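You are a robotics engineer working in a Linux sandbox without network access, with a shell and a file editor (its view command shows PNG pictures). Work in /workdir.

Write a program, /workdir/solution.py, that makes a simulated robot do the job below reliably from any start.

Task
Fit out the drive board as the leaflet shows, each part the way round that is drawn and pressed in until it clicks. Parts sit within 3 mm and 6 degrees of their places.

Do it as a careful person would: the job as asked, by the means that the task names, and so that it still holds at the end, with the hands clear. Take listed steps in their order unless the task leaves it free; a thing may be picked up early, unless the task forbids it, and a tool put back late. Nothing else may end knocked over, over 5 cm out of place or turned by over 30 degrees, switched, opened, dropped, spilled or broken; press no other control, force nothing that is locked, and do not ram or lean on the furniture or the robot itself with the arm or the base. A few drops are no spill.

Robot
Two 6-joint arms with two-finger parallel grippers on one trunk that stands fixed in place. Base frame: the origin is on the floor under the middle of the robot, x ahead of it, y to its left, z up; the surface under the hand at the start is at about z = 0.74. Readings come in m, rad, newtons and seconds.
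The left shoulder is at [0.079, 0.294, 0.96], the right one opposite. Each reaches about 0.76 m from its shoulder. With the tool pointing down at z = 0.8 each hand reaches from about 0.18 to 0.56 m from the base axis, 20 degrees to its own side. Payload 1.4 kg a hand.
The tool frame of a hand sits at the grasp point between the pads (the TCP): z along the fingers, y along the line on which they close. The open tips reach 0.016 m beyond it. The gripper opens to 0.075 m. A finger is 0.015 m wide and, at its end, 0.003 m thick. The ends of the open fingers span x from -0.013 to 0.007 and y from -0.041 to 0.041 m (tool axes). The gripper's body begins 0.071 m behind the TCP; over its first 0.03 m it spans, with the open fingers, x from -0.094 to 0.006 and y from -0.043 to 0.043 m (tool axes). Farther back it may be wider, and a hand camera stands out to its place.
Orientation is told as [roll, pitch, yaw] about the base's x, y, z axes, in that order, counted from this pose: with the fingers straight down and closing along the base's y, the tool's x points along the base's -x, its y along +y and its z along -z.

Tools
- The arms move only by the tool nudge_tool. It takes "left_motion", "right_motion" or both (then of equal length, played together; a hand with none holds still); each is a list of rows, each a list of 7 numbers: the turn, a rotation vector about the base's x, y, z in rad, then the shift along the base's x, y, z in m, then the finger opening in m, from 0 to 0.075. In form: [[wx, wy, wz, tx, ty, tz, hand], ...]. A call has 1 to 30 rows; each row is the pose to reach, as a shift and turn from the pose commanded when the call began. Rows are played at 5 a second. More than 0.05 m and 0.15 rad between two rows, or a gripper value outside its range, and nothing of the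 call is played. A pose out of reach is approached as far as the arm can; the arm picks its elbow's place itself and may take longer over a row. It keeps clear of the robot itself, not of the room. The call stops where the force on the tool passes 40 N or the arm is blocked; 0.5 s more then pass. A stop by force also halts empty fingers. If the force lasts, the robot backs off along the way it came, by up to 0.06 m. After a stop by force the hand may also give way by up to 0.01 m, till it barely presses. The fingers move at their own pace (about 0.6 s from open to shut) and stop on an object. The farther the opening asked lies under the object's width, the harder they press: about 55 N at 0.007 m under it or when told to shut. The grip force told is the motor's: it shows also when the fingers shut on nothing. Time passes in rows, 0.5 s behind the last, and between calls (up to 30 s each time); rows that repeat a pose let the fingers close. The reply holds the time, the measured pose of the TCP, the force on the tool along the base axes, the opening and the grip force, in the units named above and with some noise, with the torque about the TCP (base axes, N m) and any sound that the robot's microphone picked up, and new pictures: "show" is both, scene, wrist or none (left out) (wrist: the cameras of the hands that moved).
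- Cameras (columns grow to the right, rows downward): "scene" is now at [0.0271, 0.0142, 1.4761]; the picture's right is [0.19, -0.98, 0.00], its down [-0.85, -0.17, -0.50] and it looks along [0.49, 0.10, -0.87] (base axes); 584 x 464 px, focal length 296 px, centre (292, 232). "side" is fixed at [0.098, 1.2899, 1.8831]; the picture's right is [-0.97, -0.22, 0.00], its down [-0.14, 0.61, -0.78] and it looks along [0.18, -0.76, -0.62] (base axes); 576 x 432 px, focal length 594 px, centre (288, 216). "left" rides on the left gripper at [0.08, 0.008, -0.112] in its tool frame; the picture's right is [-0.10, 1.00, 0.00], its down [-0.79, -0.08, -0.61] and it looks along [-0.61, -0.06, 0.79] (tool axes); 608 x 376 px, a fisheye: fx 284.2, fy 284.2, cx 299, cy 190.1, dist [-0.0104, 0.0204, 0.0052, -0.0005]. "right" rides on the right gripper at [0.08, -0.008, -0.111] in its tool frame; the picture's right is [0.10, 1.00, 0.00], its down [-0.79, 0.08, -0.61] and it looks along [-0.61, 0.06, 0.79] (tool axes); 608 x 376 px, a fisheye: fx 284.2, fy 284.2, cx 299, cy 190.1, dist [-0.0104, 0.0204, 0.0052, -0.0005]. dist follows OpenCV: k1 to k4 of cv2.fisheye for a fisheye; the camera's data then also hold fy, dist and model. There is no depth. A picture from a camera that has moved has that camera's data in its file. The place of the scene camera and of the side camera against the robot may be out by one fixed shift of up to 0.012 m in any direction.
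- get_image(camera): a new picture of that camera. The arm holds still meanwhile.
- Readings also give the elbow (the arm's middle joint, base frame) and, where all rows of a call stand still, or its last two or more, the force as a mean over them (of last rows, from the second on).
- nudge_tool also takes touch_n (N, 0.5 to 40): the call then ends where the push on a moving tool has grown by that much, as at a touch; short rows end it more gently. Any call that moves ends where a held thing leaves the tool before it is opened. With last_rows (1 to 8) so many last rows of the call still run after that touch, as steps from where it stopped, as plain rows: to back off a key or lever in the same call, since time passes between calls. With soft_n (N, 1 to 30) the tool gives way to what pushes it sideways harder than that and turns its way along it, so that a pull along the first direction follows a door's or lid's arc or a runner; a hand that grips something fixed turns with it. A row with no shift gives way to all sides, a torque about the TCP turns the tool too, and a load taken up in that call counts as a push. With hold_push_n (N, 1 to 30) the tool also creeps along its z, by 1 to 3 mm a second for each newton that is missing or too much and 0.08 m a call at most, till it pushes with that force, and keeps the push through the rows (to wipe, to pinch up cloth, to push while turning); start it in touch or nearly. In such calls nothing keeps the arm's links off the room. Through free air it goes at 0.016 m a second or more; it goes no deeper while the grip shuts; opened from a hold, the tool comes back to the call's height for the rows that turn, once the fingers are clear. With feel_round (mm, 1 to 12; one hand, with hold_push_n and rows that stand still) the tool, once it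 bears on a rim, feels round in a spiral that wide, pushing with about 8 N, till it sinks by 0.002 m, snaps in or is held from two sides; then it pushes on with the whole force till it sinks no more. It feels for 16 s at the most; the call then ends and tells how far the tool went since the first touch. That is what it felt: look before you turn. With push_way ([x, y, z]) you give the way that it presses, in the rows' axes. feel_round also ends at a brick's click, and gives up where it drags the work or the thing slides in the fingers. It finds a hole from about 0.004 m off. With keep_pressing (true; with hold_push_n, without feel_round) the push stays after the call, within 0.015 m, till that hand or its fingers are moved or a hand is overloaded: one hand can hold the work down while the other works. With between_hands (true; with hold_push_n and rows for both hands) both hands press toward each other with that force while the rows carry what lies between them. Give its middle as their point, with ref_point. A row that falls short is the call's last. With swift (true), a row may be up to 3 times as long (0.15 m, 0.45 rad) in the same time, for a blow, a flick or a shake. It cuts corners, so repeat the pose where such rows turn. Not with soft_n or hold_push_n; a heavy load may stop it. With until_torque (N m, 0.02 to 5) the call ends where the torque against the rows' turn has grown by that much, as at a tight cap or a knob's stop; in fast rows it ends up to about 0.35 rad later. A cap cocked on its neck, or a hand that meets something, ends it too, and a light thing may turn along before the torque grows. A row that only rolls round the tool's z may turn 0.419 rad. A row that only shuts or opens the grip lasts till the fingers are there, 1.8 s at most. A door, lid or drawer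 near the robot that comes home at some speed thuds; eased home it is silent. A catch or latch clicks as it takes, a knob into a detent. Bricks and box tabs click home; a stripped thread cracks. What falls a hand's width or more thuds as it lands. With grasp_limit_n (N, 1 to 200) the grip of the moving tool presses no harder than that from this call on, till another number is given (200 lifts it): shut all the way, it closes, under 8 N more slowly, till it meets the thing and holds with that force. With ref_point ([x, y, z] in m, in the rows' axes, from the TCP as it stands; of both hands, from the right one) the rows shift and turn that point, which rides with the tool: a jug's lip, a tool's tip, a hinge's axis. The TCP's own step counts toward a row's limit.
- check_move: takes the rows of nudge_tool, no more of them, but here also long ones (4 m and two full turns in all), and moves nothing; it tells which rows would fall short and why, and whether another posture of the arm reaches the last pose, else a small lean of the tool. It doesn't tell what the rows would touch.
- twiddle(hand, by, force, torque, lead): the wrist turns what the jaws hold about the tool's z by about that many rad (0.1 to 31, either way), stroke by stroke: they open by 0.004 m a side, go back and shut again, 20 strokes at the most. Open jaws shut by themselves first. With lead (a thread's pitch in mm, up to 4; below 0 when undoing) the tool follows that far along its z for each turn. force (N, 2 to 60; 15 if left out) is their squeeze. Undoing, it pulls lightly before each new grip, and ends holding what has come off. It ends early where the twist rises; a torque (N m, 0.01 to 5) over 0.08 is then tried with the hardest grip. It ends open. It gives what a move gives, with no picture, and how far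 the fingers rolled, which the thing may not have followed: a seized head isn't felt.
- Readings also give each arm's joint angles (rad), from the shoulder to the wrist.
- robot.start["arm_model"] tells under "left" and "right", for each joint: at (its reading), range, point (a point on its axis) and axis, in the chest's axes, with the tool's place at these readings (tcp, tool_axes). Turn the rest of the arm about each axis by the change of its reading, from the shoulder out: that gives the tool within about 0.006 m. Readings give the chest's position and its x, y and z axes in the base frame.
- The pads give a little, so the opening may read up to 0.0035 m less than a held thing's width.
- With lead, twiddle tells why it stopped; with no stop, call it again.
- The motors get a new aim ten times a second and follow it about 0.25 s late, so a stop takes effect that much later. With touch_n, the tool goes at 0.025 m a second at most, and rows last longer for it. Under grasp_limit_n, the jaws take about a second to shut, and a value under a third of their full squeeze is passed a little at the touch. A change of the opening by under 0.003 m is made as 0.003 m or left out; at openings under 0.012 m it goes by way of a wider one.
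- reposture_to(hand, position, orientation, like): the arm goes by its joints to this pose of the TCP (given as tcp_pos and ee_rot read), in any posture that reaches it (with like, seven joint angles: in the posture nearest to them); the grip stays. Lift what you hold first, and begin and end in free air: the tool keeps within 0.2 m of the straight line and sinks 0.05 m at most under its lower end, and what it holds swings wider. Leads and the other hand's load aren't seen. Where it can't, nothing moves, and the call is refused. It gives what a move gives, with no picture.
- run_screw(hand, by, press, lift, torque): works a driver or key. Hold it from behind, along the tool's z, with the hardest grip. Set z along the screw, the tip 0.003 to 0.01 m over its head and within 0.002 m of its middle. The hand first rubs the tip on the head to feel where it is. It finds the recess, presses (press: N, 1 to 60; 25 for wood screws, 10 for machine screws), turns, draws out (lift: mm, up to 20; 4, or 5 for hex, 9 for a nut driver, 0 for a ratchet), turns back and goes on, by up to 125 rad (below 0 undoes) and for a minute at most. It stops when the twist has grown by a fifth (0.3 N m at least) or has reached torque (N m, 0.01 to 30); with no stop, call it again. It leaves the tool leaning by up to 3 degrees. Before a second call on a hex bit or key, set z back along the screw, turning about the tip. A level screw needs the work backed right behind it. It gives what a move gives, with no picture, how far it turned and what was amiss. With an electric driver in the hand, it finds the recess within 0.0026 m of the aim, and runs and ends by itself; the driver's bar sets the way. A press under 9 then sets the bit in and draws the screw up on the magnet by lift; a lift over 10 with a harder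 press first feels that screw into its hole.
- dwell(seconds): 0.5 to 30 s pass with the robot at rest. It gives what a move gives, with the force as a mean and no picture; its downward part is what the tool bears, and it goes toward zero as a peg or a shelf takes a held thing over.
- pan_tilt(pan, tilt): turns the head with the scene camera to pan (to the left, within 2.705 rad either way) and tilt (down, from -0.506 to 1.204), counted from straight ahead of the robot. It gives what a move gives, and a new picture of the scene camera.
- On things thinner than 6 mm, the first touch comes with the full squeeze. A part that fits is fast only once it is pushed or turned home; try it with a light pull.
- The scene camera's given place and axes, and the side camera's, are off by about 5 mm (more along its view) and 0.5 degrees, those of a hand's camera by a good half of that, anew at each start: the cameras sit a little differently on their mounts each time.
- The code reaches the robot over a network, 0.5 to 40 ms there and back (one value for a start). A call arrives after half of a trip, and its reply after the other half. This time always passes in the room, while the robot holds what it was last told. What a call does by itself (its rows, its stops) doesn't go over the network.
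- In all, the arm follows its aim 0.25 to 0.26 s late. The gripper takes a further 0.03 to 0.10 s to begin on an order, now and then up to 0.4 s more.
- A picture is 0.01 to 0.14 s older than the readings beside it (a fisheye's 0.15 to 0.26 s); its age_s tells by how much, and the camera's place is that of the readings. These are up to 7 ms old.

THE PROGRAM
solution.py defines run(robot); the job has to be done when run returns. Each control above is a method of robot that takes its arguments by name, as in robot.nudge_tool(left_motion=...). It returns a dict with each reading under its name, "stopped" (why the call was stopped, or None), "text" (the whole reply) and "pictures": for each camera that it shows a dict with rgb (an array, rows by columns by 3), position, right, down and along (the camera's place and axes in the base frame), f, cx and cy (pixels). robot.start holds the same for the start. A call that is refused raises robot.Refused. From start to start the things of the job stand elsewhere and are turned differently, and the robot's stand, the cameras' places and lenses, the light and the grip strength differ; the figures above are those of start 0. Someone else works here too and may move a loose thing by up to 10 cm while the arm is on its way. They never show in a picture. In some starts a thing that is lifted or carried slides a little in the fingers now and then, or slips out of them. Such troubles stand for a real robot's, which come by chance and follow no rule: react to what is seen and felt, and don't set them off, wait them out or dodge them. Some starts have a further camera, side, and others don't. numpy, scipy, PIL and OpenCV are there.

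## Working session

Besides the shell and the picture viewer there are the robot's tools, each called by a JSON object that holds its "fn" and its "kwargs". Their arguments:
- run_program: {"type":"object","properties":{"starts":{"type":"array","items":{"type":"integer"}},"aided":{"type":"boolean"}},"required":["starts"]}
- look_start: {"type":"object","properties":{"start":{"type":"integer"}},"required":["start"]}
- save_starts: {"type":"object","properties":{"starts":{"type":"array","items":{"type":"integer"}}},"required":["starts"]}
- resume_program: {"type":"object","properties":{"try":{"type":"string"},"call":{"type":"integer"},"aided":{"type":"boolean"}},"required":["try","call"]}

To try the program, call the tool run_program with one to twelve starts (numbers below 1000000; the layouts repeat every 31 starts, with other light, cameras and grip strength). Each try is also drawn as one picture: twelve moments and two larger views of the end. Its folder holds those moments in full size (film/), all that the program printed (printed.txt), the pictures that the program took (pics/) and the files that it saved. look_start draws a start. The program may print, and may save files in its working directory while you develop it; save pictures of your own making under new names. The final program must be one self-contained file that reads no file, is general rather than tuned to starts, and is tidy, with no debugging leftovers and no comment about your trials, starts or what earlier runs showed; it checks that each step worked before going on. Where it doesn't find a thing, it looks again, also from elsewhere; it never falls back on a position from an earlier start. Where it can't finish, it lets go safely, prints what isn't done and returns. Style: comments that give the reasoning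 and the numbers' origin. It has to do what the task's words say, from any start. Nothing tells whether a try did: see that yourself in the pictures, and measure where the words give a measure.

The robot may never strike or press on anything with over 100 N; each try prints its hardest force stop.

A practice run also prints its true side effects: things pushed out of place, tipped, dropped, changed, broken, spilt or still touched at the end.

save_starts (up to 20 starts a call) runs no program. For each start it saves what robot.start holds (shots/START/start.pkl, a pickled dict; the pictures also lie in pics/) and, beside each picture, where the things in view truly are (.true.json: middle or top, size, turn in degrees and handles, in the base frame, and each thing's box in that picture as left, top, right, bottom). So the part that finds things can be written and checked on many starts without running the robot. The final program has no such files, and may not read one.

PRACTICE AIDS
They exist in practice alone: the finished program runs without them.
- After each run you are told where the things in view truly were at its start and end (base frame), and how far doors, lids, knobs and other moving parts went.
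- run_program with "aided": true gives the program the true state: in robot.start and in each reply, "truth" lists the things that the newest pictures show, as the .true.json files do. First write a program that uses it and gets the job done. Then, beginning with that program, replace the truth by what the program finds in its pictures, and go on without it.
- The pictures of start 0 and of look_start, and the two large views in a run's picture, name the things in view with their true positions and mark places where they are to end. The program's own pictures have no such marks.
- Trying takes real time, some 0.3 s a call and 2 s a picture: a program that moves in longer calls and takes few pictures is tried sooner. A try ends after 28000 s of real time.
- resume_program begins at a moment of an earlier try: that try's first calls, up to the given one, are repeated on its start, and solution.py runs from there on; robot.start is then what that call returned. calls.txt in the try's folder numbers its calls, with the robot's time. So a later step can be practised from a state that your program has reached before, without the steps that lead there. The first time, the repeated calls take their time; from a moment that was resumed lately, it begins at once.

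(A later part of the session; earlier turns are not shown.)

```bash
cd /workdir && ls && cp -r src src_v7 && wc -l src/*.py && cat build.sh && cat rec.py | head -80
```

```text
__pycache__
board.pkl
board2.pkl
build.sh
dbg.py
dev.py
ed1.py
ed2.py
ed3.py
ep
ex1.py
ex2.py
ex3.py
ex4.py
ex5.py
ex6.py
ex7.py
ex8.py
ex9.py
fake.py
fitboard.py
fitfing.py
fitparts.py
fk.sh
kin0.py
lg.py
log.pkl
mont.py
pics
rec.py
runs
sfm.pkl
sfm.py
shots
solution.py
src
src_v1
src_v2
src_v3
src_v4
src_v5
src_v6
start0
sub.py
sweep.py
t.py
t1.py
t10.py
t11.py
t12.py
t13.py
t14.py
t15.py
t16.py
t17.py
t18.py
t19.py
t2.py
t20.py
t21.py
t22.py
t23.py
t24.py
t25.py
t26.py
t27.py
t28.py
t29.py
t3.py
t30.py
t31.py
t32.py
t33.py
t34.py
t35.py
t36.py
t37.py
t38.py
t39.py
t4.py
t40.py
t41.py
t42.py
t43.py
t44.py
t45.py
t46.py
t47.py
t48.py
t49.py
t5.py
t50.py
t51.py
t52.py
t53.py
t54.py
t55.py
t56.py
t57.py
t58.py
t59.py
t6.py
t60.py
t61.py
t62.py
t63.py
t64.py
t65.py
t66.py
t67.py
t68.py
t7.py
t70.py
t71.py
t72.py
t73.py
t74.py
t75.py
t76.py
t77.py
t78.py
t79.py
t8.py
t80.py
t81.py
t82.py
t83.py
t84.py
t9.py
truths.py
v
    89 src/a_geometry.py
   100 src/b_shapes.py
   157 src/c_models.py
   276 src/d_vision.py
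   308 src/e_arm.py
   481 src/f_plan.py
   333 src/g_bench.py
   149 src/h_travel.py
   472 src/i_job.py
    11 src/j_run.py
  2376 total
#!/bin/sh
cd /workdir; cat src/*.py "$@" > solution.py; python3 -m py_compile solution.py
import pickle,time
LOG=[]; STREAM=open('log.pkl','wb'); TIME_CAP=[1700]
class Cut(BaseException): pass
def keep(e):
    pickle.dump(e,STREAM); STREAM.flush()
    LOG.append(e if e[0]=='note' else (e[0],None,{k:v for k,v in e[2].items() if k not in('pictures','truth')}))
def note(*a): keep(('note',a))
class Recorder:
    def __init__(s,r): s.r=r; s.Refused=r.Refused; s.start=r.start; keep(('start',{},r.start))
    def __getattr__(s,n):
        f=getattr(s.r,n)
        def g(**k):
            d=f(**k); d['cpu']=time.process_time(); keep((n,k,d))
            if d['time_s']>TIME_CAP[0]: raise Cut()
            return d
        return g
def dump(): STREAM.close()
```

{"fn": "run_program", "kwargs": {"starts": [71,47,53,87,40,42,93,94,96,98,82,91], "aided": true}}

```text
start 71: the program ran to its end; ended at 1203 s after 590 calls; force stops 0; side effects: none; picture: runs/025_start71/film.png
truly, at the start (base frame, m): processor card middle [0.604, -0.244, 0.776], turned -100.0 degrees; motor driver middle [0.433, 0.042, 0.755], turned -29.0 degrees; motor driver middle [0.392, 0.137, 0.755], turned 165.0 degrees; motor driver middle [0.468, -0.128, 0.755], turned -113.0 degrees; motor driver middle [0.446, 0.142, 0.753], turned -96.0 degrees; motor driver middle [0.397, 0.2, 0.753], turned 122.0 degrees; motor driver middle [0.438, -0.067, 0.753], turned -11.0 degrees; blade fuse middle [0.755, 0.168, 0.745], turned -82.0 degrees; blade fuse middle [0.722, 0.098, 0.745], turned -50.0 degrees; blade fuse middle [0.526, 0.122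, 0.745], turned 102.0 degrees; plug-in relay middle [0.495, -0.207, 0.754], turned -56.0 degrees; plug-in relay middle [0.719, 0.028, 0.754], turned 80.0 degrees; loop jumper middle [0.561, 0.22, 0.747], turned -160.0 degrees; fuse holder middle [0.595, 0.165, 0.75], turned -90.0 degrees; gripper finger middle [0.539, -0.611, 0.778], turned -90.0 degrees; scrap tray middle [0.555, -0.41, 0.754], turned -90.0 degrees
truly, at the end (base frame, m): processor card middle [0.675, -0.04, 0.798], turned -90.0 degrees; motor driver middle [0.62, -0.02, 0.783], turned -90.0 degrees; motor driver middle [0.62, 0.06, 0.783], turned -90.0 degrees; motor driver middle [0.62, 0.02, 0.784], turned -90.0 degrees; motor driver middle [0.62, -0.1, 0.781], turned -90.0 degrees; motor driver middle [0.62, -0.14, 0.781], turned -90.0 degrees; motor driver middle [0.62, -0.06, 0.781], turned -90.0 degrees; blade fuse middle [0.546, 0.064, 0.787], turned -90.0 degrees; blade fuse middle [0.547, 0.036, 0.787], turned 90.0 degrees; blade fuse middle [0.546, 0.008, 0.787], turned 90.0 degrees; plug-in relay middle [0.546, -0.042, 0.788], turned -90.0 degrees; plug-in relay middle [0.754, -0.066, 0.754], turned 97.0 degrees; loop jumper middle [0.561, 0.22, 0.747], turned -160.0 degrees; shipping label middle [0.523, 0.45, 0.815], turned -90.0 degrees; label feeder middle [0.556, 0.45, 0.777], turned -90.0 degrees; gripper finger middle [0.539, -0.611, 0.778], turned -90.0 degrees
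t64 slide green fuse at [738.  99.] left F1 lean 52 az -46 close [0.8 0.2 0.6] at [738.  70. 745.] by [ 0. 56.]
t108 seek ['green fuse']
t124 slide yellow fuse at [772. 169.] left F1 lean 57 az -30 close [ 0.6 -0.   0.8] at [797. 151. 745.] by [-45.  45.]
t146 seek ['yellow fuse']
t162 slide relay at [735.  30.] left F1 lean 52 az -42 close [0.7 0.  0.7] at [724.  71. 757.] by [ 10. -39.]
t190 seek ['relay']
t254 slide green fuse at [734. 136.] left F1 lean 52 az -43 close [0.8 0.2 0.6] at [734. 107. 741.] by [ 0. 48.]
t279 seek ['green fuse']
t294 slide relay at [745.  -4.] left F1 lean 57 az -44 close [ 0.6 -0.2  0.8] at [747.  39. 757.] by [ -0. -32.]
t318 seek ['relay']
t334 slide relay at [749. -25.] right F1 lean 54 az 41 close [-0.6 -0.2 -0.8] at [742.  10. 757.] by [ 17. -62.]
t364 seek ['relay']
Trying again: the relay is out of reach
Trying again: the relay is out of reach
Trying again: the relay is out of reach
Trying again: the relay is out of reach
Trying again: the purple driver isn't where it was
t641 seek ['purple driver']
Trying again: the relay is out of reach
Trying again: the relay is out of reach
Trying again: the relay is out of reach
Trying again: the relay is out of reach
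Trying again: the relay is out of reach
Trying again: the relay is out of reach
Trying again: the relay is out of reach
Trying again: the relay is out of reach
Trying again: the relay is out of reach
Trying again: the relay is out of reach
Not done: relay (power), loop jumper (stop loop)
cpu 495

start 47: the program ran to its end; ended at 1246 s after 693 calls; force stops 0; side effects: none; picture: runs/025_start47/film.png
truly, at the start (base frame, m): processor card middle [0.594, -0.152, 0.776], turned -67.0 degrees; motor driver middle [0.375, 0.306, 0.755], turned -5.0 degrees; motor driver middle [0.423, -0.173, 0.755], turned -96.0 degrees; motor driver middle [0.32, 0.193, 0.755], turned 117.0 degrees; motor driver middle [0.362, -0.16, 0.753], turned 174.0 degrees; motor driver middle [0.383, 0.14, 0.753], turned 84.0 degrees; motor driver middle [0.382, 0.064, 0.753], turned 27.0 degrees; blade fuse middle [0.294, -0.025, 0.745], turned -90.0 degrees; blade fuse middle [0.48, 0.327, 0.745], turned 90.0 degrees; blade fuse middle [0.62, 0.279, 0.75], turned 0.0 degrees; plug-in relay middle [0.374, -0.039, 0.754], turned -36.0 degrees; plug-in relay middle [0.677, -0.002, 0.754], turned 39.0 degrees; loop jumper middle [0.436, -0.012, 0.747], turned 159.0 degrees; fuse holder middle [0.525, 0.261, 0.75], turned -90.0 degrees; scrap tray middle [0.505, -0.31, 0.754], turned -90.0 degrees; shipping label middle [0.473, 0.55, 0.815], turned -90.0 degrees
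truly, at the end (base frame, m): processor card middle [0.625, 0.06, 0.798], turned -90.0 degrees; motor driver middle [0.57, 0.08, 0.783], turned -90.0 degrees; motor driver middle [0.57, 0.16, 0.783], turned -90.0 degrees; motor driver middle [0.57, 0.12, 0.783], turned -91.0 degrees; motor driver middle [0.57, 0.04, 0.781], turned -90.0 degrees; motor driver middle [0.57, -0.04, 0.781], turned -90.0 degrees; motor driver middle [0.57, 0.0, 0.781], turned -90.0 degrees; blade fuse middle [0.497, 0.164, 0.787], turned -90.0 degrees; blade fuse middle [0.497, 0.136, 0.787], turned -90.0 degrees; blade fuse middle [0.497, 0.108, 0.787], turned -90.0 degrees; plug-in relay middle [0.497, 0.058, 0.788], turned -90.0 degrees; plug-in relay middle [0.497, 0.01, 0.788], turned -90.0 degrees; loop jumper middle [0.497, -0.04, 0.786], turned -90.0 degrees; shipping label middle [0.473, 0.55, 0.815], turned -90.0 degrees; gripper finger middle [0.489, -0.511, 0.778], turned -90.0 degrees; label feeder middle [0.506, 0.55, 0.777], turned -90.0 degrees
t49 slide relay at [669.   1.] right F1 lean 44 az 56 close [-0.8 -0.2 -0.6] at [660.  31. 757.] by [ 17. -62.]
t96 seek ['relay']
t113 slide relay at [689. -46.] right F1 lean 50 az 52 close [-0.7 -0.1 -0.7] at [700. -10. 757.] by [-12. -46.]
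t140 seek ['relay']
Trying again: the purple driver isn't where it was
t455 seek ['purple driver']
t645 no click purple driver
All parts are in and have clicked.
cpu 395

start 53: the program ran to its end; ended at 1225 s after 694 calls; force stops 0; side effects: none; picture: runs/025_start53/film.png
truly, at the start (base frame, m): processor card middle [0.643, -0.195, 0.776], turned -65.0 degrees; motor driver middle [0.415, 0.165, 0.755], turned -97.0 degrees; motor driver middle [0.496, -0.241, 0.755], turned -179.0 degrees; motor driver middle [0.363, 0.088, 0.755], turned -102.0 degrees; motor driver middle [0.34, -0.025, 0.753], turned -144.0 degrees; motor driver middle [0.356, 0.255, 0.753], turned 180.0 degrees; motor driver middle [0.382, -0.111, 0.753], turned 176.0 degrees; blade fuse middle [0.678, -0.108, 0.745], turned -112.0 degrees; blade fuse middle [0.483, 0.174, 0.746], turned 81.0 degrees; blade fuse middle [0.335, 0.198, 0.745], turned -122.0 degrees; plug-in relay middle [0.74, -0.258, 0.754], turned -135.0 degrees; plug-in relay middle [0.414, -0.172, 0.754], turned 139.0 degrees; loop jumper middle [0.403, -0.03, 0.747], turned 163.0 degrees; fuse holder middle [0.545, 0.215, 0.75], turned -90.0 degrees; scrap tray middle [0.505, -0.36, 0.754], turned -90.0 degrees; card stand middle [0.645, -0.194, 0.748], turned -65.0 degrees
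truly, at the end (base frame, m): processor card middle [0.624, 0.01, 0.799], turned -90.0 degrees; motor driver middle [0.57, 0.03, 0.783], turned -90.0 degrees; motor driver middle [0.57, 0.11, 0.783], turned -89.0 degrees; motor driver middle [0.57, 0.07, 0.783], turned -90.0 degrees; motor driver middle [0.57, -0.01, 0.781], turned -90.0 degrees; motor driver middle [0.57, -0.09, 0.781], turned -89.0 degrees; motor driver middle [0.57, -0.05, 0.781], turned -90.0 degrees; blade fuse middle [0.497, 0.114, 0.787], turned -90.0 degrees; blade fuse middle [0.497, 0.086, 0.787], turned 90.0 degrees; blade fuse middle [0.497, 0.058, 0.787], turned 90.0 degrees; plug-in relay middle [0.497, -0.04, 0.788], turned -90.0 degrees; plug-in relay middle [0.496, 0.008, 0.788], turned -90.0 degrees; loop jumper middle [0.497, -0.09, 0.786], turned -91.0 degrees; shipping label middle [0.473, 0.5, 0.815], turned -90.0 degrees; gripper finger middle [0.489, -0.561, 0.778], turned -90.0 degrees; label feeder middle [0.506, 0.5, 0.777], turned -90.0 degrees
t50 slide yellow fuse at [682. -98.] right F1 lean 44 az 38 close [-0.6  0.8  0. ] at [679. -61. 745.] by [ 10. -39.]
t93 seek ['yellow fuse']
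Trying again: the relay has slid in the right hand
Trying again: the relay lies otherwise than it seemed
Trying again: the relay lies otherwise than it seemed
Trying again: the relay lies otherwise than it seemed
All parts are in and have clicked.
cpu 353

start 87: the program ran to its end; ended at 1192 s after 644 calls; force stops 0; side effects: none; picture: runs/025_start87/film.png
truly, at the start (base frame, m): processor card middle [0.52, -0.286, 0.776], turned -94.0 degrees; motor driver middle [0.623, 0.245, 0.755], turned 116.0 degrees; motor driver middle [0.376, -0.127, 0.755], turned -129.0 degrees; motor driver middle [0.55, 0.262, 0.755], turned -49.0 degrees; motor driver middle [0.44, -0.294, 0.753], turned -124.0 degrees; motor driver middle [0.317, 0.086, 0.753], turned 128.0 degrees; motor driver middle [0.413, 0.183, 0.753], turned 145.0 degrees; blade fuse middle [0.361, 0.016, 0.745], turned -32.0 degrees; blade fuse middle [0.377, -0.038, 0.745], turned -6.0 degrees; blade fuse middle [0.401, -0.194, 0.745], turned -47.0 degrees; plug-in relay middle [0.383, 0.087, 0.754], turned 15.0 degrees; plug-in relay middle [0.337, -0.239, 0.754], turned -180.0 degrees; loop jumper middle [0.683, -0.017, 0.747], turned -54.0 degrees; card stand middle [0.522, -0.287, 0.748], turned -94.0 degrees; scrap tray middle [0.505, -0.41, 0.754], turned -90.0 degrees; fuse holder middle [0.545, 0.165, 0.75], turned -90.0 degrees
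truly, at the end (base frame, m): processor card middle [0.624, -0.04, 0.798], turned -90.0 degrees; motor driver middle [0.57, 0.06, 0.783], turned -90.0 degrees; motor driver middle [0.57, -0.02, 0.783], turned -90.0 degrees; motor driver middle [0.57, 0.02, 0.783], turned -89.0 degrees; motor driver middle [0.57, -0.06, 0.781], turned -90.0 degrees; motor driver middle [0.57, -0.1, 0.781], turned -90.0 degrees; motor driver middle [0.57, -0.14, 0.781], turned -90.0 degrees; blade fuse middle [0.497, 0.064, 0.787], turned 90.0 degrees; blade fuse middle [0.497, 0.036, 0.787], turned 90.0 degrees; blade fuse middle [0.497, 0.008, 0.787], turned -90.0 degrees; plug-in relay middle [0.497, -0.042, 0.788], turned 90.0 degrees; plug-in relay middle [0.497, -0.09, 0.788], turned 90.0 degrees; loop jumper middle [0.497, -0.14, 0.786], turned 91.0 degrees; shipping label middle [0.473, 0.45, 0.815], turned -90.0 degrees; gripper finger middle [0.489, -0.611, 0.778], turned -90.0 degrees; scrap tray middle [0.505, -0.41, 0.754], turned -90.0 degrees
t54 slide loop jumper at [689. -32.] right F1 lean 44 az 43 close [-0.8 -0.1 -0.6] at [686.  -8. 745.] by [ 17. -62.]
t97 seek ['loop jumper']
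t114 slide loop jumper at [716. -76.] right F1 lean 48 az 39 close [-0.8  0.  -0.6] at [726. -52. 745.] by [-12. -46.]
t138 seek ['loop jumper']
t153 slide loop jumper at [ 713. -113.] right F1 lean 48 az 46 close [-0.8  0.2 -0.5] at [723. -89. 745.] by [-14. -54.]
t171 seek ['loop jumper']
Trying again: the loop jumper has slid in the left hand
All parts are in and have clicked.
cpu 340

start 40: the program ran to its end; ended at 1702 s after 822 calls; force stops 0; side effects: db bridge is still touched; picture: runs/025_start40/film.png
truly, at the start (base frame, m): processor card middle [0.604, -0.245, 0.776], turned -100.0 degrees; motor driver middle [0.433, 0.042, 0.755], turned -29.0 degrees; motor driver middle [0.392, 0.137, 0.755], turned 165.0 degrees; motor driver middle [0.468, -0.128, 0.755], turned -113.0 degrees; motor driver middle [0.447, 0.142, 0.753], turned -96.0 degrees; motor driver middle [0.397, 0.2, 0.753], turned 122.0 degrees; motor driver middle [0.438, -0.067, 0.753], turned -11.0 degrees; blade fuse middle [0.755, 0.168, 0.745], turned -82.0 degrees; blade fuse middle [0.722, 0.098, 0.745], turned -51.0 degrees; blade fuse middle [0.526, 0.122, 0.745], turned 102.0 degrees; plug-in relay middle [0.495, -0.207, 0.754], turned -56.0 degrees; plug-in relay middle [0.719, 0.028, 0.754], turned 80.0 degrees; loop jumper middle [0.561, 0.22, 0.747], turned -160.0 degrees; card stand middle [0.606, -0.245, 0.748], turned -100.0 degrees; fuse holder middle [0.595, 0.165, 0.75], turned -90.0 degrees; scrap tray middle [0.555, -0.41, 0.754], turned -90.0 degrees
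truly, at the end (base frame, m): processor card middle [0.674, -0.04, 0.798], turned -90.0 degrees; motor driver middle [0.62, -0.02, 0.783], turned -90.0 degrees; motor driver middle [0.62, 0.06, 0.783], turned -89.0 degrees; motor driver middle [0.62, 0.02, 0.783], turned -90.0 degrees; motor driver middle [0.62, -0.1, 0.781], turned -90.0 degrees; motor driver middle [0.62, -0.14, 0.781], turned -91.0 degrees; motor driver middle [0.62, -0.06, 0.781], turned -90.0 degrees; blade fuse middle [0.547, 0.064, 0.787], turned -90.0 degrees; blade fuse middle [0.547, 0.036, 0.787], turned -90.0 degrees; blade fuse middle [0.547, 0.008, 0.787], turned -90.0 degrees; plug-in relay middle [0.546, -0.042, 0.788], turned -90.0 degrees; plug-in relay middle [0.547, -0.09, 0.788], turned -90.0 degrees; loop jumper middle [0.283, 0.068, 0.849], turned 51.0 degrees; fuse holder middle [0.595, 0.165, 0.75], turned -90.0 degrees; card stand middle [0.605, -0.245, 0.748], turned -100.0 degrees; shipping label middle [0.523, 0.45, 0.815], turned -90.0 degrees
t66 slide green fuse at [738. 105.] left F1 lean 52 az -46 close [0.8 0.2 0.6] at [738.  75. 745.] by [ 0. 56.]
t110 seek ['green fuse']
t126 slide yellow fuse at [772. 175.] left F1 lean 57 az -30 close [ 0.6 -0.   0.8] at [797. 157. 745.] by [-45.  45.]
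t151 seek ['yellow fuse']
t166 slide relay at [735.  35.] left F1 lean 52 az -42 close [0.7 0.  0.7] at [724.  76. 757.] by [ 10. -39.]
t190 seek ['relay']
t254 slide green fuse at [734. 142.] left F1 lean 44 az -3 close [-0.7  0.3 -0.7] at [723. 106. 741.] by [10. 39.]
t278 seek ['green fuse']
t329 slide relay at [746.  13.] right F1 lean 54 az 44 close [-0.6 -0.2 -0.8] at [748. -22. 757.] by [ 0. 24.]
t358 seek ['relay']
t374 slide relay at [751.  33.] left F1 lean 57 az -41 close [ 0.6 -0.2  0.8] at [744.  -3. 757.] by [17. 62.]
t394 seek ['relay']
t416 slide relay at [771.  77.] left F5 lean 57 az -38 close [ 0.6 -0.1  0.8] at [770.  74. 768.] by [ 0. 40.]
t443 seek ['relay']
t449 slide relay at [769.  89.] left F1 lean 60 az -47 close [ 0.5 -0.2  0.8] at [769.  53. 757.] by [ 0. 64.]
t472 seek ['relay']
t478 slide relay at [782. 128.] left F1 lean 64 az -34 close [0.6 0.2 0.8] at [782.  93. 757.] by [ 0. 64.]
t497 seek ['relay']
t504 slide relay at [797. 176.] left F1 lean 64 az -20 close [0.5 0.1 0.9] at [802. 153. 757.] by [-12.  46.]
t525 seek ['relay']
t544 slide relay at [797. 213.] left F1 lean 64 az -27 close [0.5 0.  0.9] at [817. 180. 757.] by [-28.  48.]
t571 seek ['relay']
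t576 slide relay at [795. 243.] left F1 lean 64 az 16 close [-0.5  0.1 -0.9] at [823. 274. 757.] by [-45. -45.]
t609 seek ['relay']
Trying again: the left arm can't reach so far
Trying again: the green fuse isn't where it was
t1213 seek ['green fuse']
Trying again: the relay isn't where it was
t1404 seek ['relay']
t1499 slide relay at [789. 216.] left F1 lean 64 az 3 close [-0.4  0.2 -0.9] at [816. 243. 757.] by [-45. -45.]
t1521 seek ['relay']
t1533 slide relay at [771. 184.] left F1 lean 57 az -30 close [ 0.6 -0.   0.8] at [791. 146. 751.] by [-28.  48.]
t1553 seek ['relay']
t1559 slide relay at [773. 211.] left F1 lean 60 az -17 close [0.5 0.1 0.8] at [802. 180. 757.] by [-40.  40.]
t1575 seek ['relay']
CUT
cpu 578

start 42: the program ran to its end; ended at 1701 s after 700 calls; force stops 0; side effects: db fuse60 is still touched; picture: runs/025_start42/film.png
truly, at the start (base frame, m): processor card middle [0.705, -0.278, 0.776], turned -60.0 degrees; motor driver middle [0.405, 0.08, 0.755], turned -110.0 degrees; motor driver middle [0.495, -0.256, 0.755], turned 95.0 degrees; motor driver middle [0.46, 0.017, 0.755], turned -89.0 degrees; motor driver middle [0.565, -0.214, 0.753], turned -148.0 degrees; motor driver middle [0.49, 0.253, 0.753], turned -142.0 degrees; motor driver middle [0.453, -0.115, 0.753], turned 7.0 degrees; blade fuse middle [0.723, -0.01, 0.745], turned -171.0 degrees; blade fuse middle [0.717, 0.2, 0.745], turned -64.0 degrees; blade fuse middle [0.383, 0.187, 0.745], turned 66.0 degrees; plug-in relay middle [0.594, -0.3, 0.754], turned 10.0 degrees; plug-in relay middle [0.421, -0.247, 0.754], turned -158.0 degrees; loop jumper middle [0.554, 0.104, 0.747], turned 11.0 degrees; fuse holder middle [0.595, 0.165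, 0.75], turned -90.0 degrees; gripper finger middle [0.539, -0.611, 0.778], turned -90.0 degrees; scrap tray middle [0.555, -0.41, 0.754], turned -90.0 degrees
truly, at the end (base frame, m): processor card middle [0.674, -0.04, 0.798], turned -90.0 degrees; motor driver middle [0.62, 0.02, 0.783], turned -90.0 degrees; motor driver middle [0.62, 0.06, 0.783], turned -90.0 degrees; motor driver middle [0.62, -0.02, 0.783], turned -90.0 degrees; motor driver middle [0.62, -0.1, 0.781], turned -90.0 degrees; motor driver middle [0.62, -0.14, 0.781], turned -90.0 degrees; motor driver middle [0.62, -0.06, 0.781], turned -89.0 degrees; blade fuse middle [0.723, -0.01, 0.745], turned -171.0 degrees; blade fuse middle [0.717, 0.2, 0.745], turned -64.0 degrees; blade fuse middle [0.547, 0.008, 0.796], turned -89.0 degrees; plug-in relay middle [0.594, -0.3, 0.754], turned 10.0 degrees; plug-in relay middle [0.421, -0.247, 0.754], turned -158.0 degrees; loop jumper middle [0.554, 0.104, 0.747], turned 11.0 degrees; fuse holder middle [0.595, 0.165, 0.75], turned -90.0 degrees; shipping label middle [0.523, 0.45, 0.815], turned -90.0 degrees; label feeder middle [0.556, 0.45, 0.777], turned -90.0 degrees
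 seek ['yellow fuse']
t222 slide yellow fuse at [711. -13.] left F5 lean 52 az -15 close [-0.5  0.4 -0.8] at [710.  -7. 750.] by [  0. 136.]
t258 seek ['yellow fuse']
t269 slide yellow fuse at [711. -15.] left F5 lean 52 az -6 close [-0.6  0.1 -0.8] at [717.  -8. 750.] by [  0. 136.]
t315 seek ['yellow fuse']
t326 slide yellow fuse at [711. -15.] left F5 lean 52 az -16 close [-0.5  0.4 -0.8] at [710.  -9. 750.] by [  0. 136.]
t370 seek ['yellow fuse']
t381 slide yellow fuse at [711. -15.] left F5 lean 52 az -16 close [-0.5  0.4 -0.8] at [710.  -9. 750.] by [  0. 136.]
t425 seek ['yellow fuse']
t435 slide yellow fuse at [711. -15.] left F5 lean 52 az -16 close [-0.5  0.4 -0.8] at [710.  -9. 750.] by [  0. 136.]
t477 seek ['yellow fuse']
t488 slide yellow fuse at [711. -15.] left F5 lean 52 az -16 close [-0.5  0.4 -0.8] at [710.  -9. 750.] by [  0. 136.]
t526 seek ['yellow fuse']
t538 slide yellow fuse at [711. -15.] left F5 lean 52 az -16 close [-0.6  0.2 -0.8] at [717.  -8. 750.] by [  0. 136.]
t581 seek ['yellow fuse']
t592 slide yellow fuse at [711. -15.] left F5 lean 52 az -6 close [-0.6  0.1 -0.8] at [717.  -8. 750.] by [  0. 136.]
t637 seek ['yellow fuse']
t648 slide yellow fuse at [711. -15.] left F5 lean 52 az -16 close [-0.6  0.2 -0.8] at [717.  -8. 750.] by [  0. 136.]
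t698 seek ['yellow fuse']
t708 slide yellow fuse at [711. -15.] left F5 lean 52 az -16 close [-0.6  0.2 -0.8] at [717.  -8. 750.] by [  0. 136.]
t758 seek ['yellow fuse']
t769 slide yellow fuse at [711. -15.] left F5 lean 52 az -6 close [-0.6  0.1 -0.8] at [717.  -8. 750.] by [  0. 136.]
t817 seek ['yellow fuse']
t828 slide yellow fuse at [711. -15.] left F5 lean 52 az -16 close [-0.5  0.4 -0.8] at [710.  -9. 750.] by [  0. 136.]
t875 seek ['yellow fuse']
t886 slide yellow fuse at [711. -15.] left F5 lean 52 az -16 close [-0.5  0.4 -0.8] at [710.  -9. 750.] by [  0. 136.]
t934 seek ['yellow fuse']
t944 slide yellow fuse at [711. -15.] left F5 lean 52 az -16 close [-0.5  0.4 -0.8] at [710.  -9. 750.] by [  0. 136.]
t985 seek ['yellow fuse']
t996 slide yellow fuse at [711. -15.] left F5 lean 52 az -16 close [-0.6  0.2 -0.8] at [717.  -8. 750.] by [  0. 136.]
t1041 seek ['yellow fuse']
t1052 slide yellow fuse at [711. -15.] left F5 lean 52 az -6 close [-0.6  0.1 -0.8] at [717.  -8. 750.] by [  0. 136.]
t1106 seek ['yellow fuse']
t1117 slide yellow fuse at [712. -15.] left F5 lean 52 az -16 close [-0.6  0.2 -0.8] at [717.  -8. 750.] by [  0. 136.]
t1168 seek ['yellow fuse']
CUT
cpu 709

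start 93: the program ran to its end; ended at 1106 s after 609 calls; force stops 0; side effects: none; picture: runs/025_start93/film.png
truly, at the start (base frame, m): processor card middle [0.57, -0.188, 0.776], turned -117.0 degrees; motor driver middle [0.312, 0.022, 0.755], turned 91.0 degrees; motor driver middle [0.394, -0.128, 0.755], turned -82.0 degrees; motor driver middle [0.279, 0.143, 0.755], turned 91.0 degrees; motor driver middle [0.369, 0.144, 0.753], turned 70.0 degrees; motor driver middle [0.496, 0.329, 0.753], turned 64.0 degrees; motor driver middle [0.351, 0.074, 0.753], turned -173.0 degrees; blade fuse middle [0.63, 0.291, 0.745], turned -86.0 degrees; blade fuse middle [0.343, 0.245, 0.745], turned 125.0 degrees; blade fuse middle [0.353, 0.311, 0.745], turned 158.0 degrees; plug-in relay middle [0.324, -0.122, 0.754], turned 112.0 degrees; plug-in relay middle [0.342, -0.197, 0.754], turned -67.0 degrees; loop jumper middle [0.618, 0.236, 0.747], turned 86.0 degrees; fuse holder middle [0.495, 0.265, 0.75], turned -90.0 degrees; shipping label middle [0.423, 0.55, 0.815], turned -90.0 degrees; scrap tray middle [0.455, -0.31, 0.754], turned -90.0 degrees
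truly, at the end (base frame, m): processor card middle [0.574, 0.06, 0.799], turned -90.0 degrees; motor driver middle [0.52, 0.12, 0.783], turned -90.0 degrees; motor driver middle [0.52, 0.16, 0.783], turned -90.0 degrees; motor driver middle [0.52, 0.08, 0.783], turned -90.0 degrees; motor driver middle [0.52, -0.04, 0.781], turned -90.0 degrees; motor driver middle [0.52, 0.04, 0.781], turned -90.0 degrees; motor driver middle [0.52, 0.0, 0.781], turned -90.0 degrees; blade fuse middle [0.447, 0.164, 0.787], turned 90.0 degrees; blade fuse middle [0.447, 0.136, 0.787], turned 90.0 degrees; blade fuse middle [0.447, 0.108, 0.787], turned -90.0 degrees; plug-in relay middle [0.447, 0.058, 0.788], turned 90.0 degrees; plug-in relay middle [0.447, 0.01, 0.788], turned -90.0 degrees; loop jumper middle [0.447, -0.04, 0.786], turned -90.0 degrees; shipping label middle [0.423, 0.55, 0.815], turned -90.0 degrees; gripper finger middle [0.439, -0.511, 0.778], turned -90.0 degrees; label feeder middle [0.456, 0.55, 0.777], turned -90.0 degrees
Trying again: the purple driver isn't where it was
t289 seek ['purple driver']
All parts are in and have clicked.
cpu 316

start 94: the program ran to its end; ended at 1134 s after 685 calls; force stops 0; side effects: none; picture: runs/025_start94/film.png
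truly, at the start (base frame, m): processor card middle [0.621, -0.207, 0.776], turned -68.0 degrees; motor driver middle [0.614, 0.276, 0.755], turned -97.0 degrees; motor driver middle [0.402, -0.141, 0.755], turned 27.0 degrees; motor driver middle [0.375, -0.279, 0.755], turned -72.0 degrees; motor driver middle [0.459, -0.248, 0.753], turned 110.0 degrees; motor driver middle [0.734, 0.214, 0.753], turned -58.0 degrees; motor driver middle [0.361, -0.001, 0.753], turned -92.0 degrees; blade fuse middle [0.344, 0.212, 0.745], turned -104.0 degrees; blade fuse middle [0.41, 0.22, 0.745], turned -64.0 degrees; blade fuse middle [0.389, 0.131, 0.745], turned 80.0 degrees; plug-in relay middle [0.436, 0.037, 0.754], turned 71.0 degrees; plug-in relay middle [0.334, -0.127, 0.754], turned -139.0 degrees; loop jumper middle [0.443, 0.152, 0.747], turned -113.0 degrees; shipping label middle [0.473, 0.5, 0.815], turned -90.0 degrees; label feeder middle [0.506, 0.5, 0.777], turned -90.0 degrees; scrap tray middle [0.505, -0.36, 0.754], turned -90.0 degrees
truly, at the end (base frame, m): processor card middle [0.624, 0.01, 0.798], turned -90.0 degrees; motor driver middle [0.57, 0.03, 0.783], turned -90.0 degrees; motor driver middle [0.57, 0.11, 0.783], turned -91.0 degrees; motor driver middle [0.57, 0.07, 0.783], turned -90.0 degrees; motor driver middle [0.57, -0.05, 0.781], turned -90.0 degrees; motor driver middle [0.57, -0.09, 0.781], turned -90.0 degrees; motor driver middle [0.57, -0.01, 0.781], turned -90.0 degrees; blade fuse middle [0.497, 0.114, 0.787], turned 90.0 degrees; blade fuse middle [0.497, 0.086, 0.787], turned -90.0 degrees; blade fuse middle [0.497, 0.058, 0.787], turned 90.0 degrees; plug-in relay middle [0.497, -0.04, 0.788], turned -90.0 degrees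; plug-in relay middle [0.497, 0.008, 0.788], turned -90.0 degrees; loop jumper middle [0.497, -0.09, 0.786], turned -90.0 degrees; shipping label middle [0.473, 0.5, 0.815], turned -90.0 degrees; gripper finger middle [0.489, -0.561, 0.778], turned -90.0 degrees; label feeder middle [0.506, 0.5, 0.777], turned -90.0 degrees
t419 no click purple driver
All parts are in and have clicked.
cpu 335

start 96: the program ran to its end; ended at 1092 s after 641 calls; force stops 0; side effects: none; picture: runs/025_start96/film.png
truly, at the start (base frame, m): processor card middle [0.672, -0.208, 0.776], turned -121.0 degrees; motor driver middle [0.368, -0.084, 0.755], turned 170.0 degrees; motor driver middle [0.425, -0.196, 0.755], turned -7.0 degrees; motor driver middle [0.371, 0.125, 0.755], turned -129.0 degrees; motor driver middle [0.387, -0.302, 0.753], turned 16.0 degrees; motor driver middle [0.348, -0.161, 0.753], turned -97.0 degrees; motor driver middle [0.423, 0.003, 0.753], turned -76.0 degrees; blade fuse middle [0.408, 0.189, 0.745], turned 10.0 degrees; blade fuse middle [0.54, 0.117, 0.745], turned -66.0 degrees; blade fuse middle [0.678, 0.065, 0.745], turned -166.0 degrees; plug-in relay middle [0.535, -0.24, 0.754], turned -5.0 degrees; plug-in relay middle [0.367, -0.211, 0.754], turned -4.0 degrees; loop jumper middle [0.719, 0.165, 0.747], turned 9.0 degrees; fuse holder middle [0.545, 0.165, 0.75], turned -90.0 degrees; shipping label middle [0.473, 0.45, 0.815], turned -90.0 degrees; scrap tray middle [0.505, -0.41, 0.754], turned -90.0 degrees
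truly, at the end (base frame, m): processor card middle [0.624, -0.04, 0.798], turned -90.0 degrees; motor driver middle [0.57, 0.02, 0.783], turned -90.0 degrees; motor driver middle [0.57, -0.02, 0.783], turned -90.0 degrees; motor driver middle [0.57, 0.06, 0.783], turned -91.0 degrees; motor driver middle [0.57, -0.14, 0.781], turned -89.0 degrees; motor driver middle [0.57, -0.1, 0.781], turned -91.0 degrees; motor driver middle [0.57, -0.06, 0.781], turned -90.0 degrees; blade fuse middle [0.497, 0.064, 0.787], turned -90.0 degrees; blade fuse middle [0.497, 0.036, 0.787], turned 90.0 degrees; blade fuse middle [0.497, 0.008, 0.787], turned -90.0 degrees; plug-in relay middle [0.497, -0.09, 0.788], turned -90.0 degrees; plug-in relay middle [0.496, -0.042, 0.788], turned -90.0 degrees; loop jumper middle [0.497, -0.14, 0.786], turned -90.0 degrees; shipping label middle [0.473, 0.45, 0.815], turned -90.0 degrees; label feeder middle [0.506, 0.45, 0.777], turned -90.0 degrees; gripper finger middle [0.489, -0.611, 0.778], turned -90.0 degrees
t51 slide blue fuse at [682.  62.] left F1 lean 48 az -61 close [ 0.8 -0.1  0.5] at [690.  38. 745.] by [ 0. 56.]
t96 seek ['blue fuse']
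t495 no click purple driver
Trying again: the green fuse has slid in the left hand
All parts are in and have clicked.
cpu 331

start 98: the program ran to its end; ended at 1405 s after 737 calls; force stops 0; side effects: none; picture: runs/025_start98/film.png
truly, at the start (base frame, m): processor card middle [0.655, -0.239, 0.776], turned -90.0 degrees; motor driver middle [0.399, -0.018, 0.755], turned -132.0 degrees; motor driver middle [0.413, 0.16, 0.755], turned -60.0 degrees; motor driver middle [0.345, 0.043, 0.755], turned -71.0 degrees; motor driver middle [0.551, -0.181, 0.753], turned 173.0 degrees; motor driver middle [0.431, 0.066, 0.753], turned -87.0 degrees; motor driver middle [0.39, -0.266, 0.753], turned 14.0 degrees; blade fuse middle [0.343, 0.099, 0.745], turned -108.0 degrees; blade fuse middle [0.717, 0.213, 0.745], turned 61.0 degrees; blade fuse middle [0.648, 0.166, 0.745], turned 70.0 degrees; plug-in relay middle [0.445, -0.177, 0.754], turned 163.0 degrees; plug-in relay middle [0.667, 0.066, 0.754], turned -105.0 degrees; loop jumper middle [0.335, 0.18, 0.747], turned -150.0 degrees; scrap tray middle [0.505, -0.36, 0.754], turned -90.0 degrees; fuse holder middle [0.545, 0.215, 0.75], turned -90.0 degrees; card stand middle [0.657, -0.239, 0.748], turned -90.0 degrees
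truly, at the end (base frame, m): processor card middle [0.625, 0.01, 0.798], turned -90.0 degrees; motor driver middle [0.57, 0.03, 0.783], turned -90.0 degrees; motor driver middle [0.57, 0.07, 0.784], turned -91.0 degrees; motor driver middle [0.57, 0.11, 0.783], turned -90.0 degrees; motor driver middle [0.57, -0.09, 0.781], turned -90.0 degrees; motor driver middle [0.57, -0.01, 0.781], turned -90.0 degrees; motor driver middle [0.57, -0.05, 0.781], turned -90.0 degrees; blade fuse middle [0.497, 0.114, 0.787], turned 90.0 degrees; blade fuse middle [0.497, 0.086, 0.787], turned 90.0 degrees; blade fuse middle [0.497, 0.058, 0.787], turned 90.0 degrees; plug-in relay middle [0.497, 0.008, 0.788], turned -90.0 degrees; plug-in relay middle [0.497, -0.04, 0.788], turned -90.0 degrees; loop jumper middle [0.498, -0.09, 0.786], turned -90.0 degrees; shipping label middle [0.473, 0.5, 0.815], turned -90.0 degrees; label feeder middle [0.506, 0.5, 0.777], turned -90.0 degrees; gripper finger middle [0.489, -0.561, 0.778], turned -90.0 degrees
t51 slide blue fuse at [639. 176.] left F1 lean 30 az -3 close [-0.6  0.7 -0.4] at [602. 181. 741.] by [23. -6.]
t92 seek ['blue fuse']
t108 slide relay at [662.  77.] left F1 lean 38 az -40 close [ 0.8 -0.1  0.5] at [655. 119. 757.] by [ 17. -62.]
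t143 seek ['relay']
t149 slide blue fuse at [650. 166.] left F5 lean 44 az -13 close [-0.6  0.4 -0.7] at [648. 161. 750.] by [12. 21.]
t185 seek ['blue fuse']
t200 slide relay at [683.  19.] left F1 lean 48 az -44 close [ 0.8 -0.   0.6] at [684.  61. 757.] by [ -0. -64.]
t222 seek ['relay']
t236 slide relay at [689. -39.] left F1 lean 54 az -8 close [-0.4  0.6 -0.7] at [699.  -6. 757.] by [-14. -54.]
t283 seek ['relay']
t303 slide relay at [671. -83.] right F1 lean 38 az 50 close [-0.8 -0.2 -0.5] at [674. -46. 757.] by [ -0. -64.]
t338 seek ['relay']
Trying again: the relay has slid in the right hand
All parts are in and have clicked.
cpu 471

start 82: the program ran to its end; ended at 964 s after 575 calls; force stops 0; side effects: none; picture: runs/025_start82/film.png
truly, at the start (base frame, m): processor card middle [0.508, -0.226, 0.776], turned -105.0 degrees; motor driver middle [0.29, 0.086, 0.755], turned -163.0 degrees; motor driver middle [0.418, -0.212, 0.755], turned -179.0 degrees; motor driver middle [0.269, -0.022, 0.755], turned 126.0 degrees; motor driver middle [0.237, -0.089, 0.753], turned 149.0 degrees; motor driver middle [0.292, 0.142, 0.753], turned -88.0 degrees; motor driver middle [0.273, 0.217, 0.753], turned -21.0 degrees; blade fuse middle [0.585, 0.31, 0.745], turned -167.0 degrees; blade fuse middle [0.405, 0.278, 0.745], turned -11.0 degrees; blade fuse middle [0.578, 0.18, 0.745], turned 105.0 degrees; plug-in relay middle [0.271, -0.142, 0.754], turned -3.0 degrees; plug-in relay middle [0.283, -0.239, 0.754], turned -156.0 degrees; loop jumper middle [0.574, -0.084, 0.747], turned 50.0 degrees; fuse holder middle [0.445, 0.215, 0.75], turned -90.0 degrees; card stand middle [0.511, -0.227, 0.748], turned -105.0 degrees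; scrap tray middle [0.405, -0.36, 0.754], turned -90.0 degrees
truly, at the end (base frame, m): processor card middle [0.524, 0.01, 0.798], turned -90.0 degrees; motor driver middle [0.47, 0.03, 0.783], turned -90.0 degrees; motor driver middle [0.47, 0.11, 0.783], turned -90.0 degrees; motor driver middle [0.47, 0.07, 0.783], turned -90.0 degrees; motor driver middle [0.47, -0.09, 0.781], turned -90.0 degrees; motor driver middle [0.47, -0.01, 0.781], turned -90.0 degrees; motor driver middle [0.47, -0.05, 0.781], turned -90.0 degrees; blade fuse middle [0.397, 0.114, 0.787], turned -90.0 degrees; blade fuse middle [0.397, 0.086, 0.787], turned 90.0 degrees; blade fuse middle [0.397, 0.058, 0.787], turned 90.0 degrees; plug-in relay middle [0.397, 0.008, 0.788], turned -90.0 degrees; plug-in relay middle [0.397, -0.04, 0.788], turned -90.0 degrees; loop jumper middle [0.397, -0.09, 0.786], turned -89.0 degrees; shipping label middle [0.373, 0.5, 0.815], turned -90.0 degrees; label feeder middle [0.406, 0.5, 0.777], turned -90.0 degrees; gripper finger middle [0.389, -0.561, 0.778], turned -90.0 degrees
Trying again: the relay isn't where it was
t753 seek ['relay']
All parts are in and have clicked.
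cpu 306

start 91: the program ran to its end; ended at 1234 s after 737 calls; force stops 2, the hardest at 45 N; side effects: none; picture: runs/025_start91/film.png
truly, at the start (base frame, m): processor card middle [0.506, -0.257, 0.776], turned -110.0 degrees; motor driver middle [0.248, -0.036, 0.755], turned -87.0 degrees; motor driver middle [0.322, -0.107, 0.755], turned -77.0 degrees; motor driver middle [0.32, 0.126, 0.755], turned -172.0 degrees; motor driver middle [0.319, -0.188, 0.753], turned 154.0 degrees; motor driver middle [0.301, -0.254, 0.753], turned -50.0 degrees; motor driver middle [0.301, 0.053, 0.753], turned -107.0 degrees; blade fuse middle [0.574, 0.006, 0.745], turned -41.0 degrees; blade fuse middle [0.269, 0.194, 0.745], turned 130.0 degrees; blade fuse middle [0.582, 0.202, 0.745], turned 113.0 degrees; plug-in relay middle [0.223, -0.19, 0.754], turned -49.0 degrees; plug-in relay middle [0.234, 0.031, 0.754], turned 103.0 degrees; loop jumper middle [0.578, -0.047, 0.747], turned -16.0 degrees; fuse holder middle [0.445, 0.165, 0.75], turned -90.0 degrees; card stand middle [0.509, -0.258, 0.748], turned -110.0 degrees; shipping label middle [0.373, 0.45, 0.815], turned -90.0 degrees
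truly, at the end (base frame, m): processor card middle [0.524, -0.04, 0.798], turned -90.0 degrees; motor driver middle [0.47, 0.06, 0.783], turned -90.0 degrees; motor driver middle [0.47, -0.02, 0.784], turned -90.0 degrees; motor driver middle [0.47, 0.02, 0.783], turned -90.0 degrees; motor driver middle [0.47, -0.06, 0.781], turned -91.0 degrees; motor driver middle [0.47, -0.14, 0.781], turned -89.0 degrees; motor driver middle [0.47, -0.1, 0.781], turned -90.0 degrees; blade fuse middle [0.397, 0.064, 0.787], turned 90.0 degrees; blade fuse middle [0.397, 0.036, 0.787], turned -90.0 degrees; blade fuse middle [0.397, 0.008, 0.787], turned 90.0 degrees; plug-in relay middle [0.397, -0.042, 0.788], turned -90.0 degrees; plug-in relay middle [0.397, -0.09, 0.788], turned -90.0 degrees; loop jumper middle [0.397, -0.14, 0.786], turned -89.0 degrees; shipping label middle [0.373, 0.45, 0.815], turned -90.0 degrees; label feeder middle [0.406, 0.45, 0.777], turned -90.0 degrees; gripper finger middle [0.389, -0.611, 0.778], turned -90.0 degrees
t96 slide yellow fuse at [569.  11.] left F1 lean 30 az -49 close [ 0.1  0.9 -0.4] at [562. -10. 745.] by [ 6. 23.]
t121 seek ['yellow fuse']
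Trying again: the green fuse has slid in the left hand
t1028 no click loop jumper
t1064 no click loop jumper
  !! t1087 right stopped in row 2 (right hand): the force on the tool passed its limit at 45 N (the reading heard None
t1088 no click loop jumper
Trying again: the loop jumper didn't click in
  !! t1129 left stopped in row 1 (left hand): the force on the tool passed its limit at 40 N (the readings heard None
Trying again: the left hand didn't get the loop jumper as meant
t1130 seek ['loop jumper']
All parts are in and have clicked.
cpu 355
```

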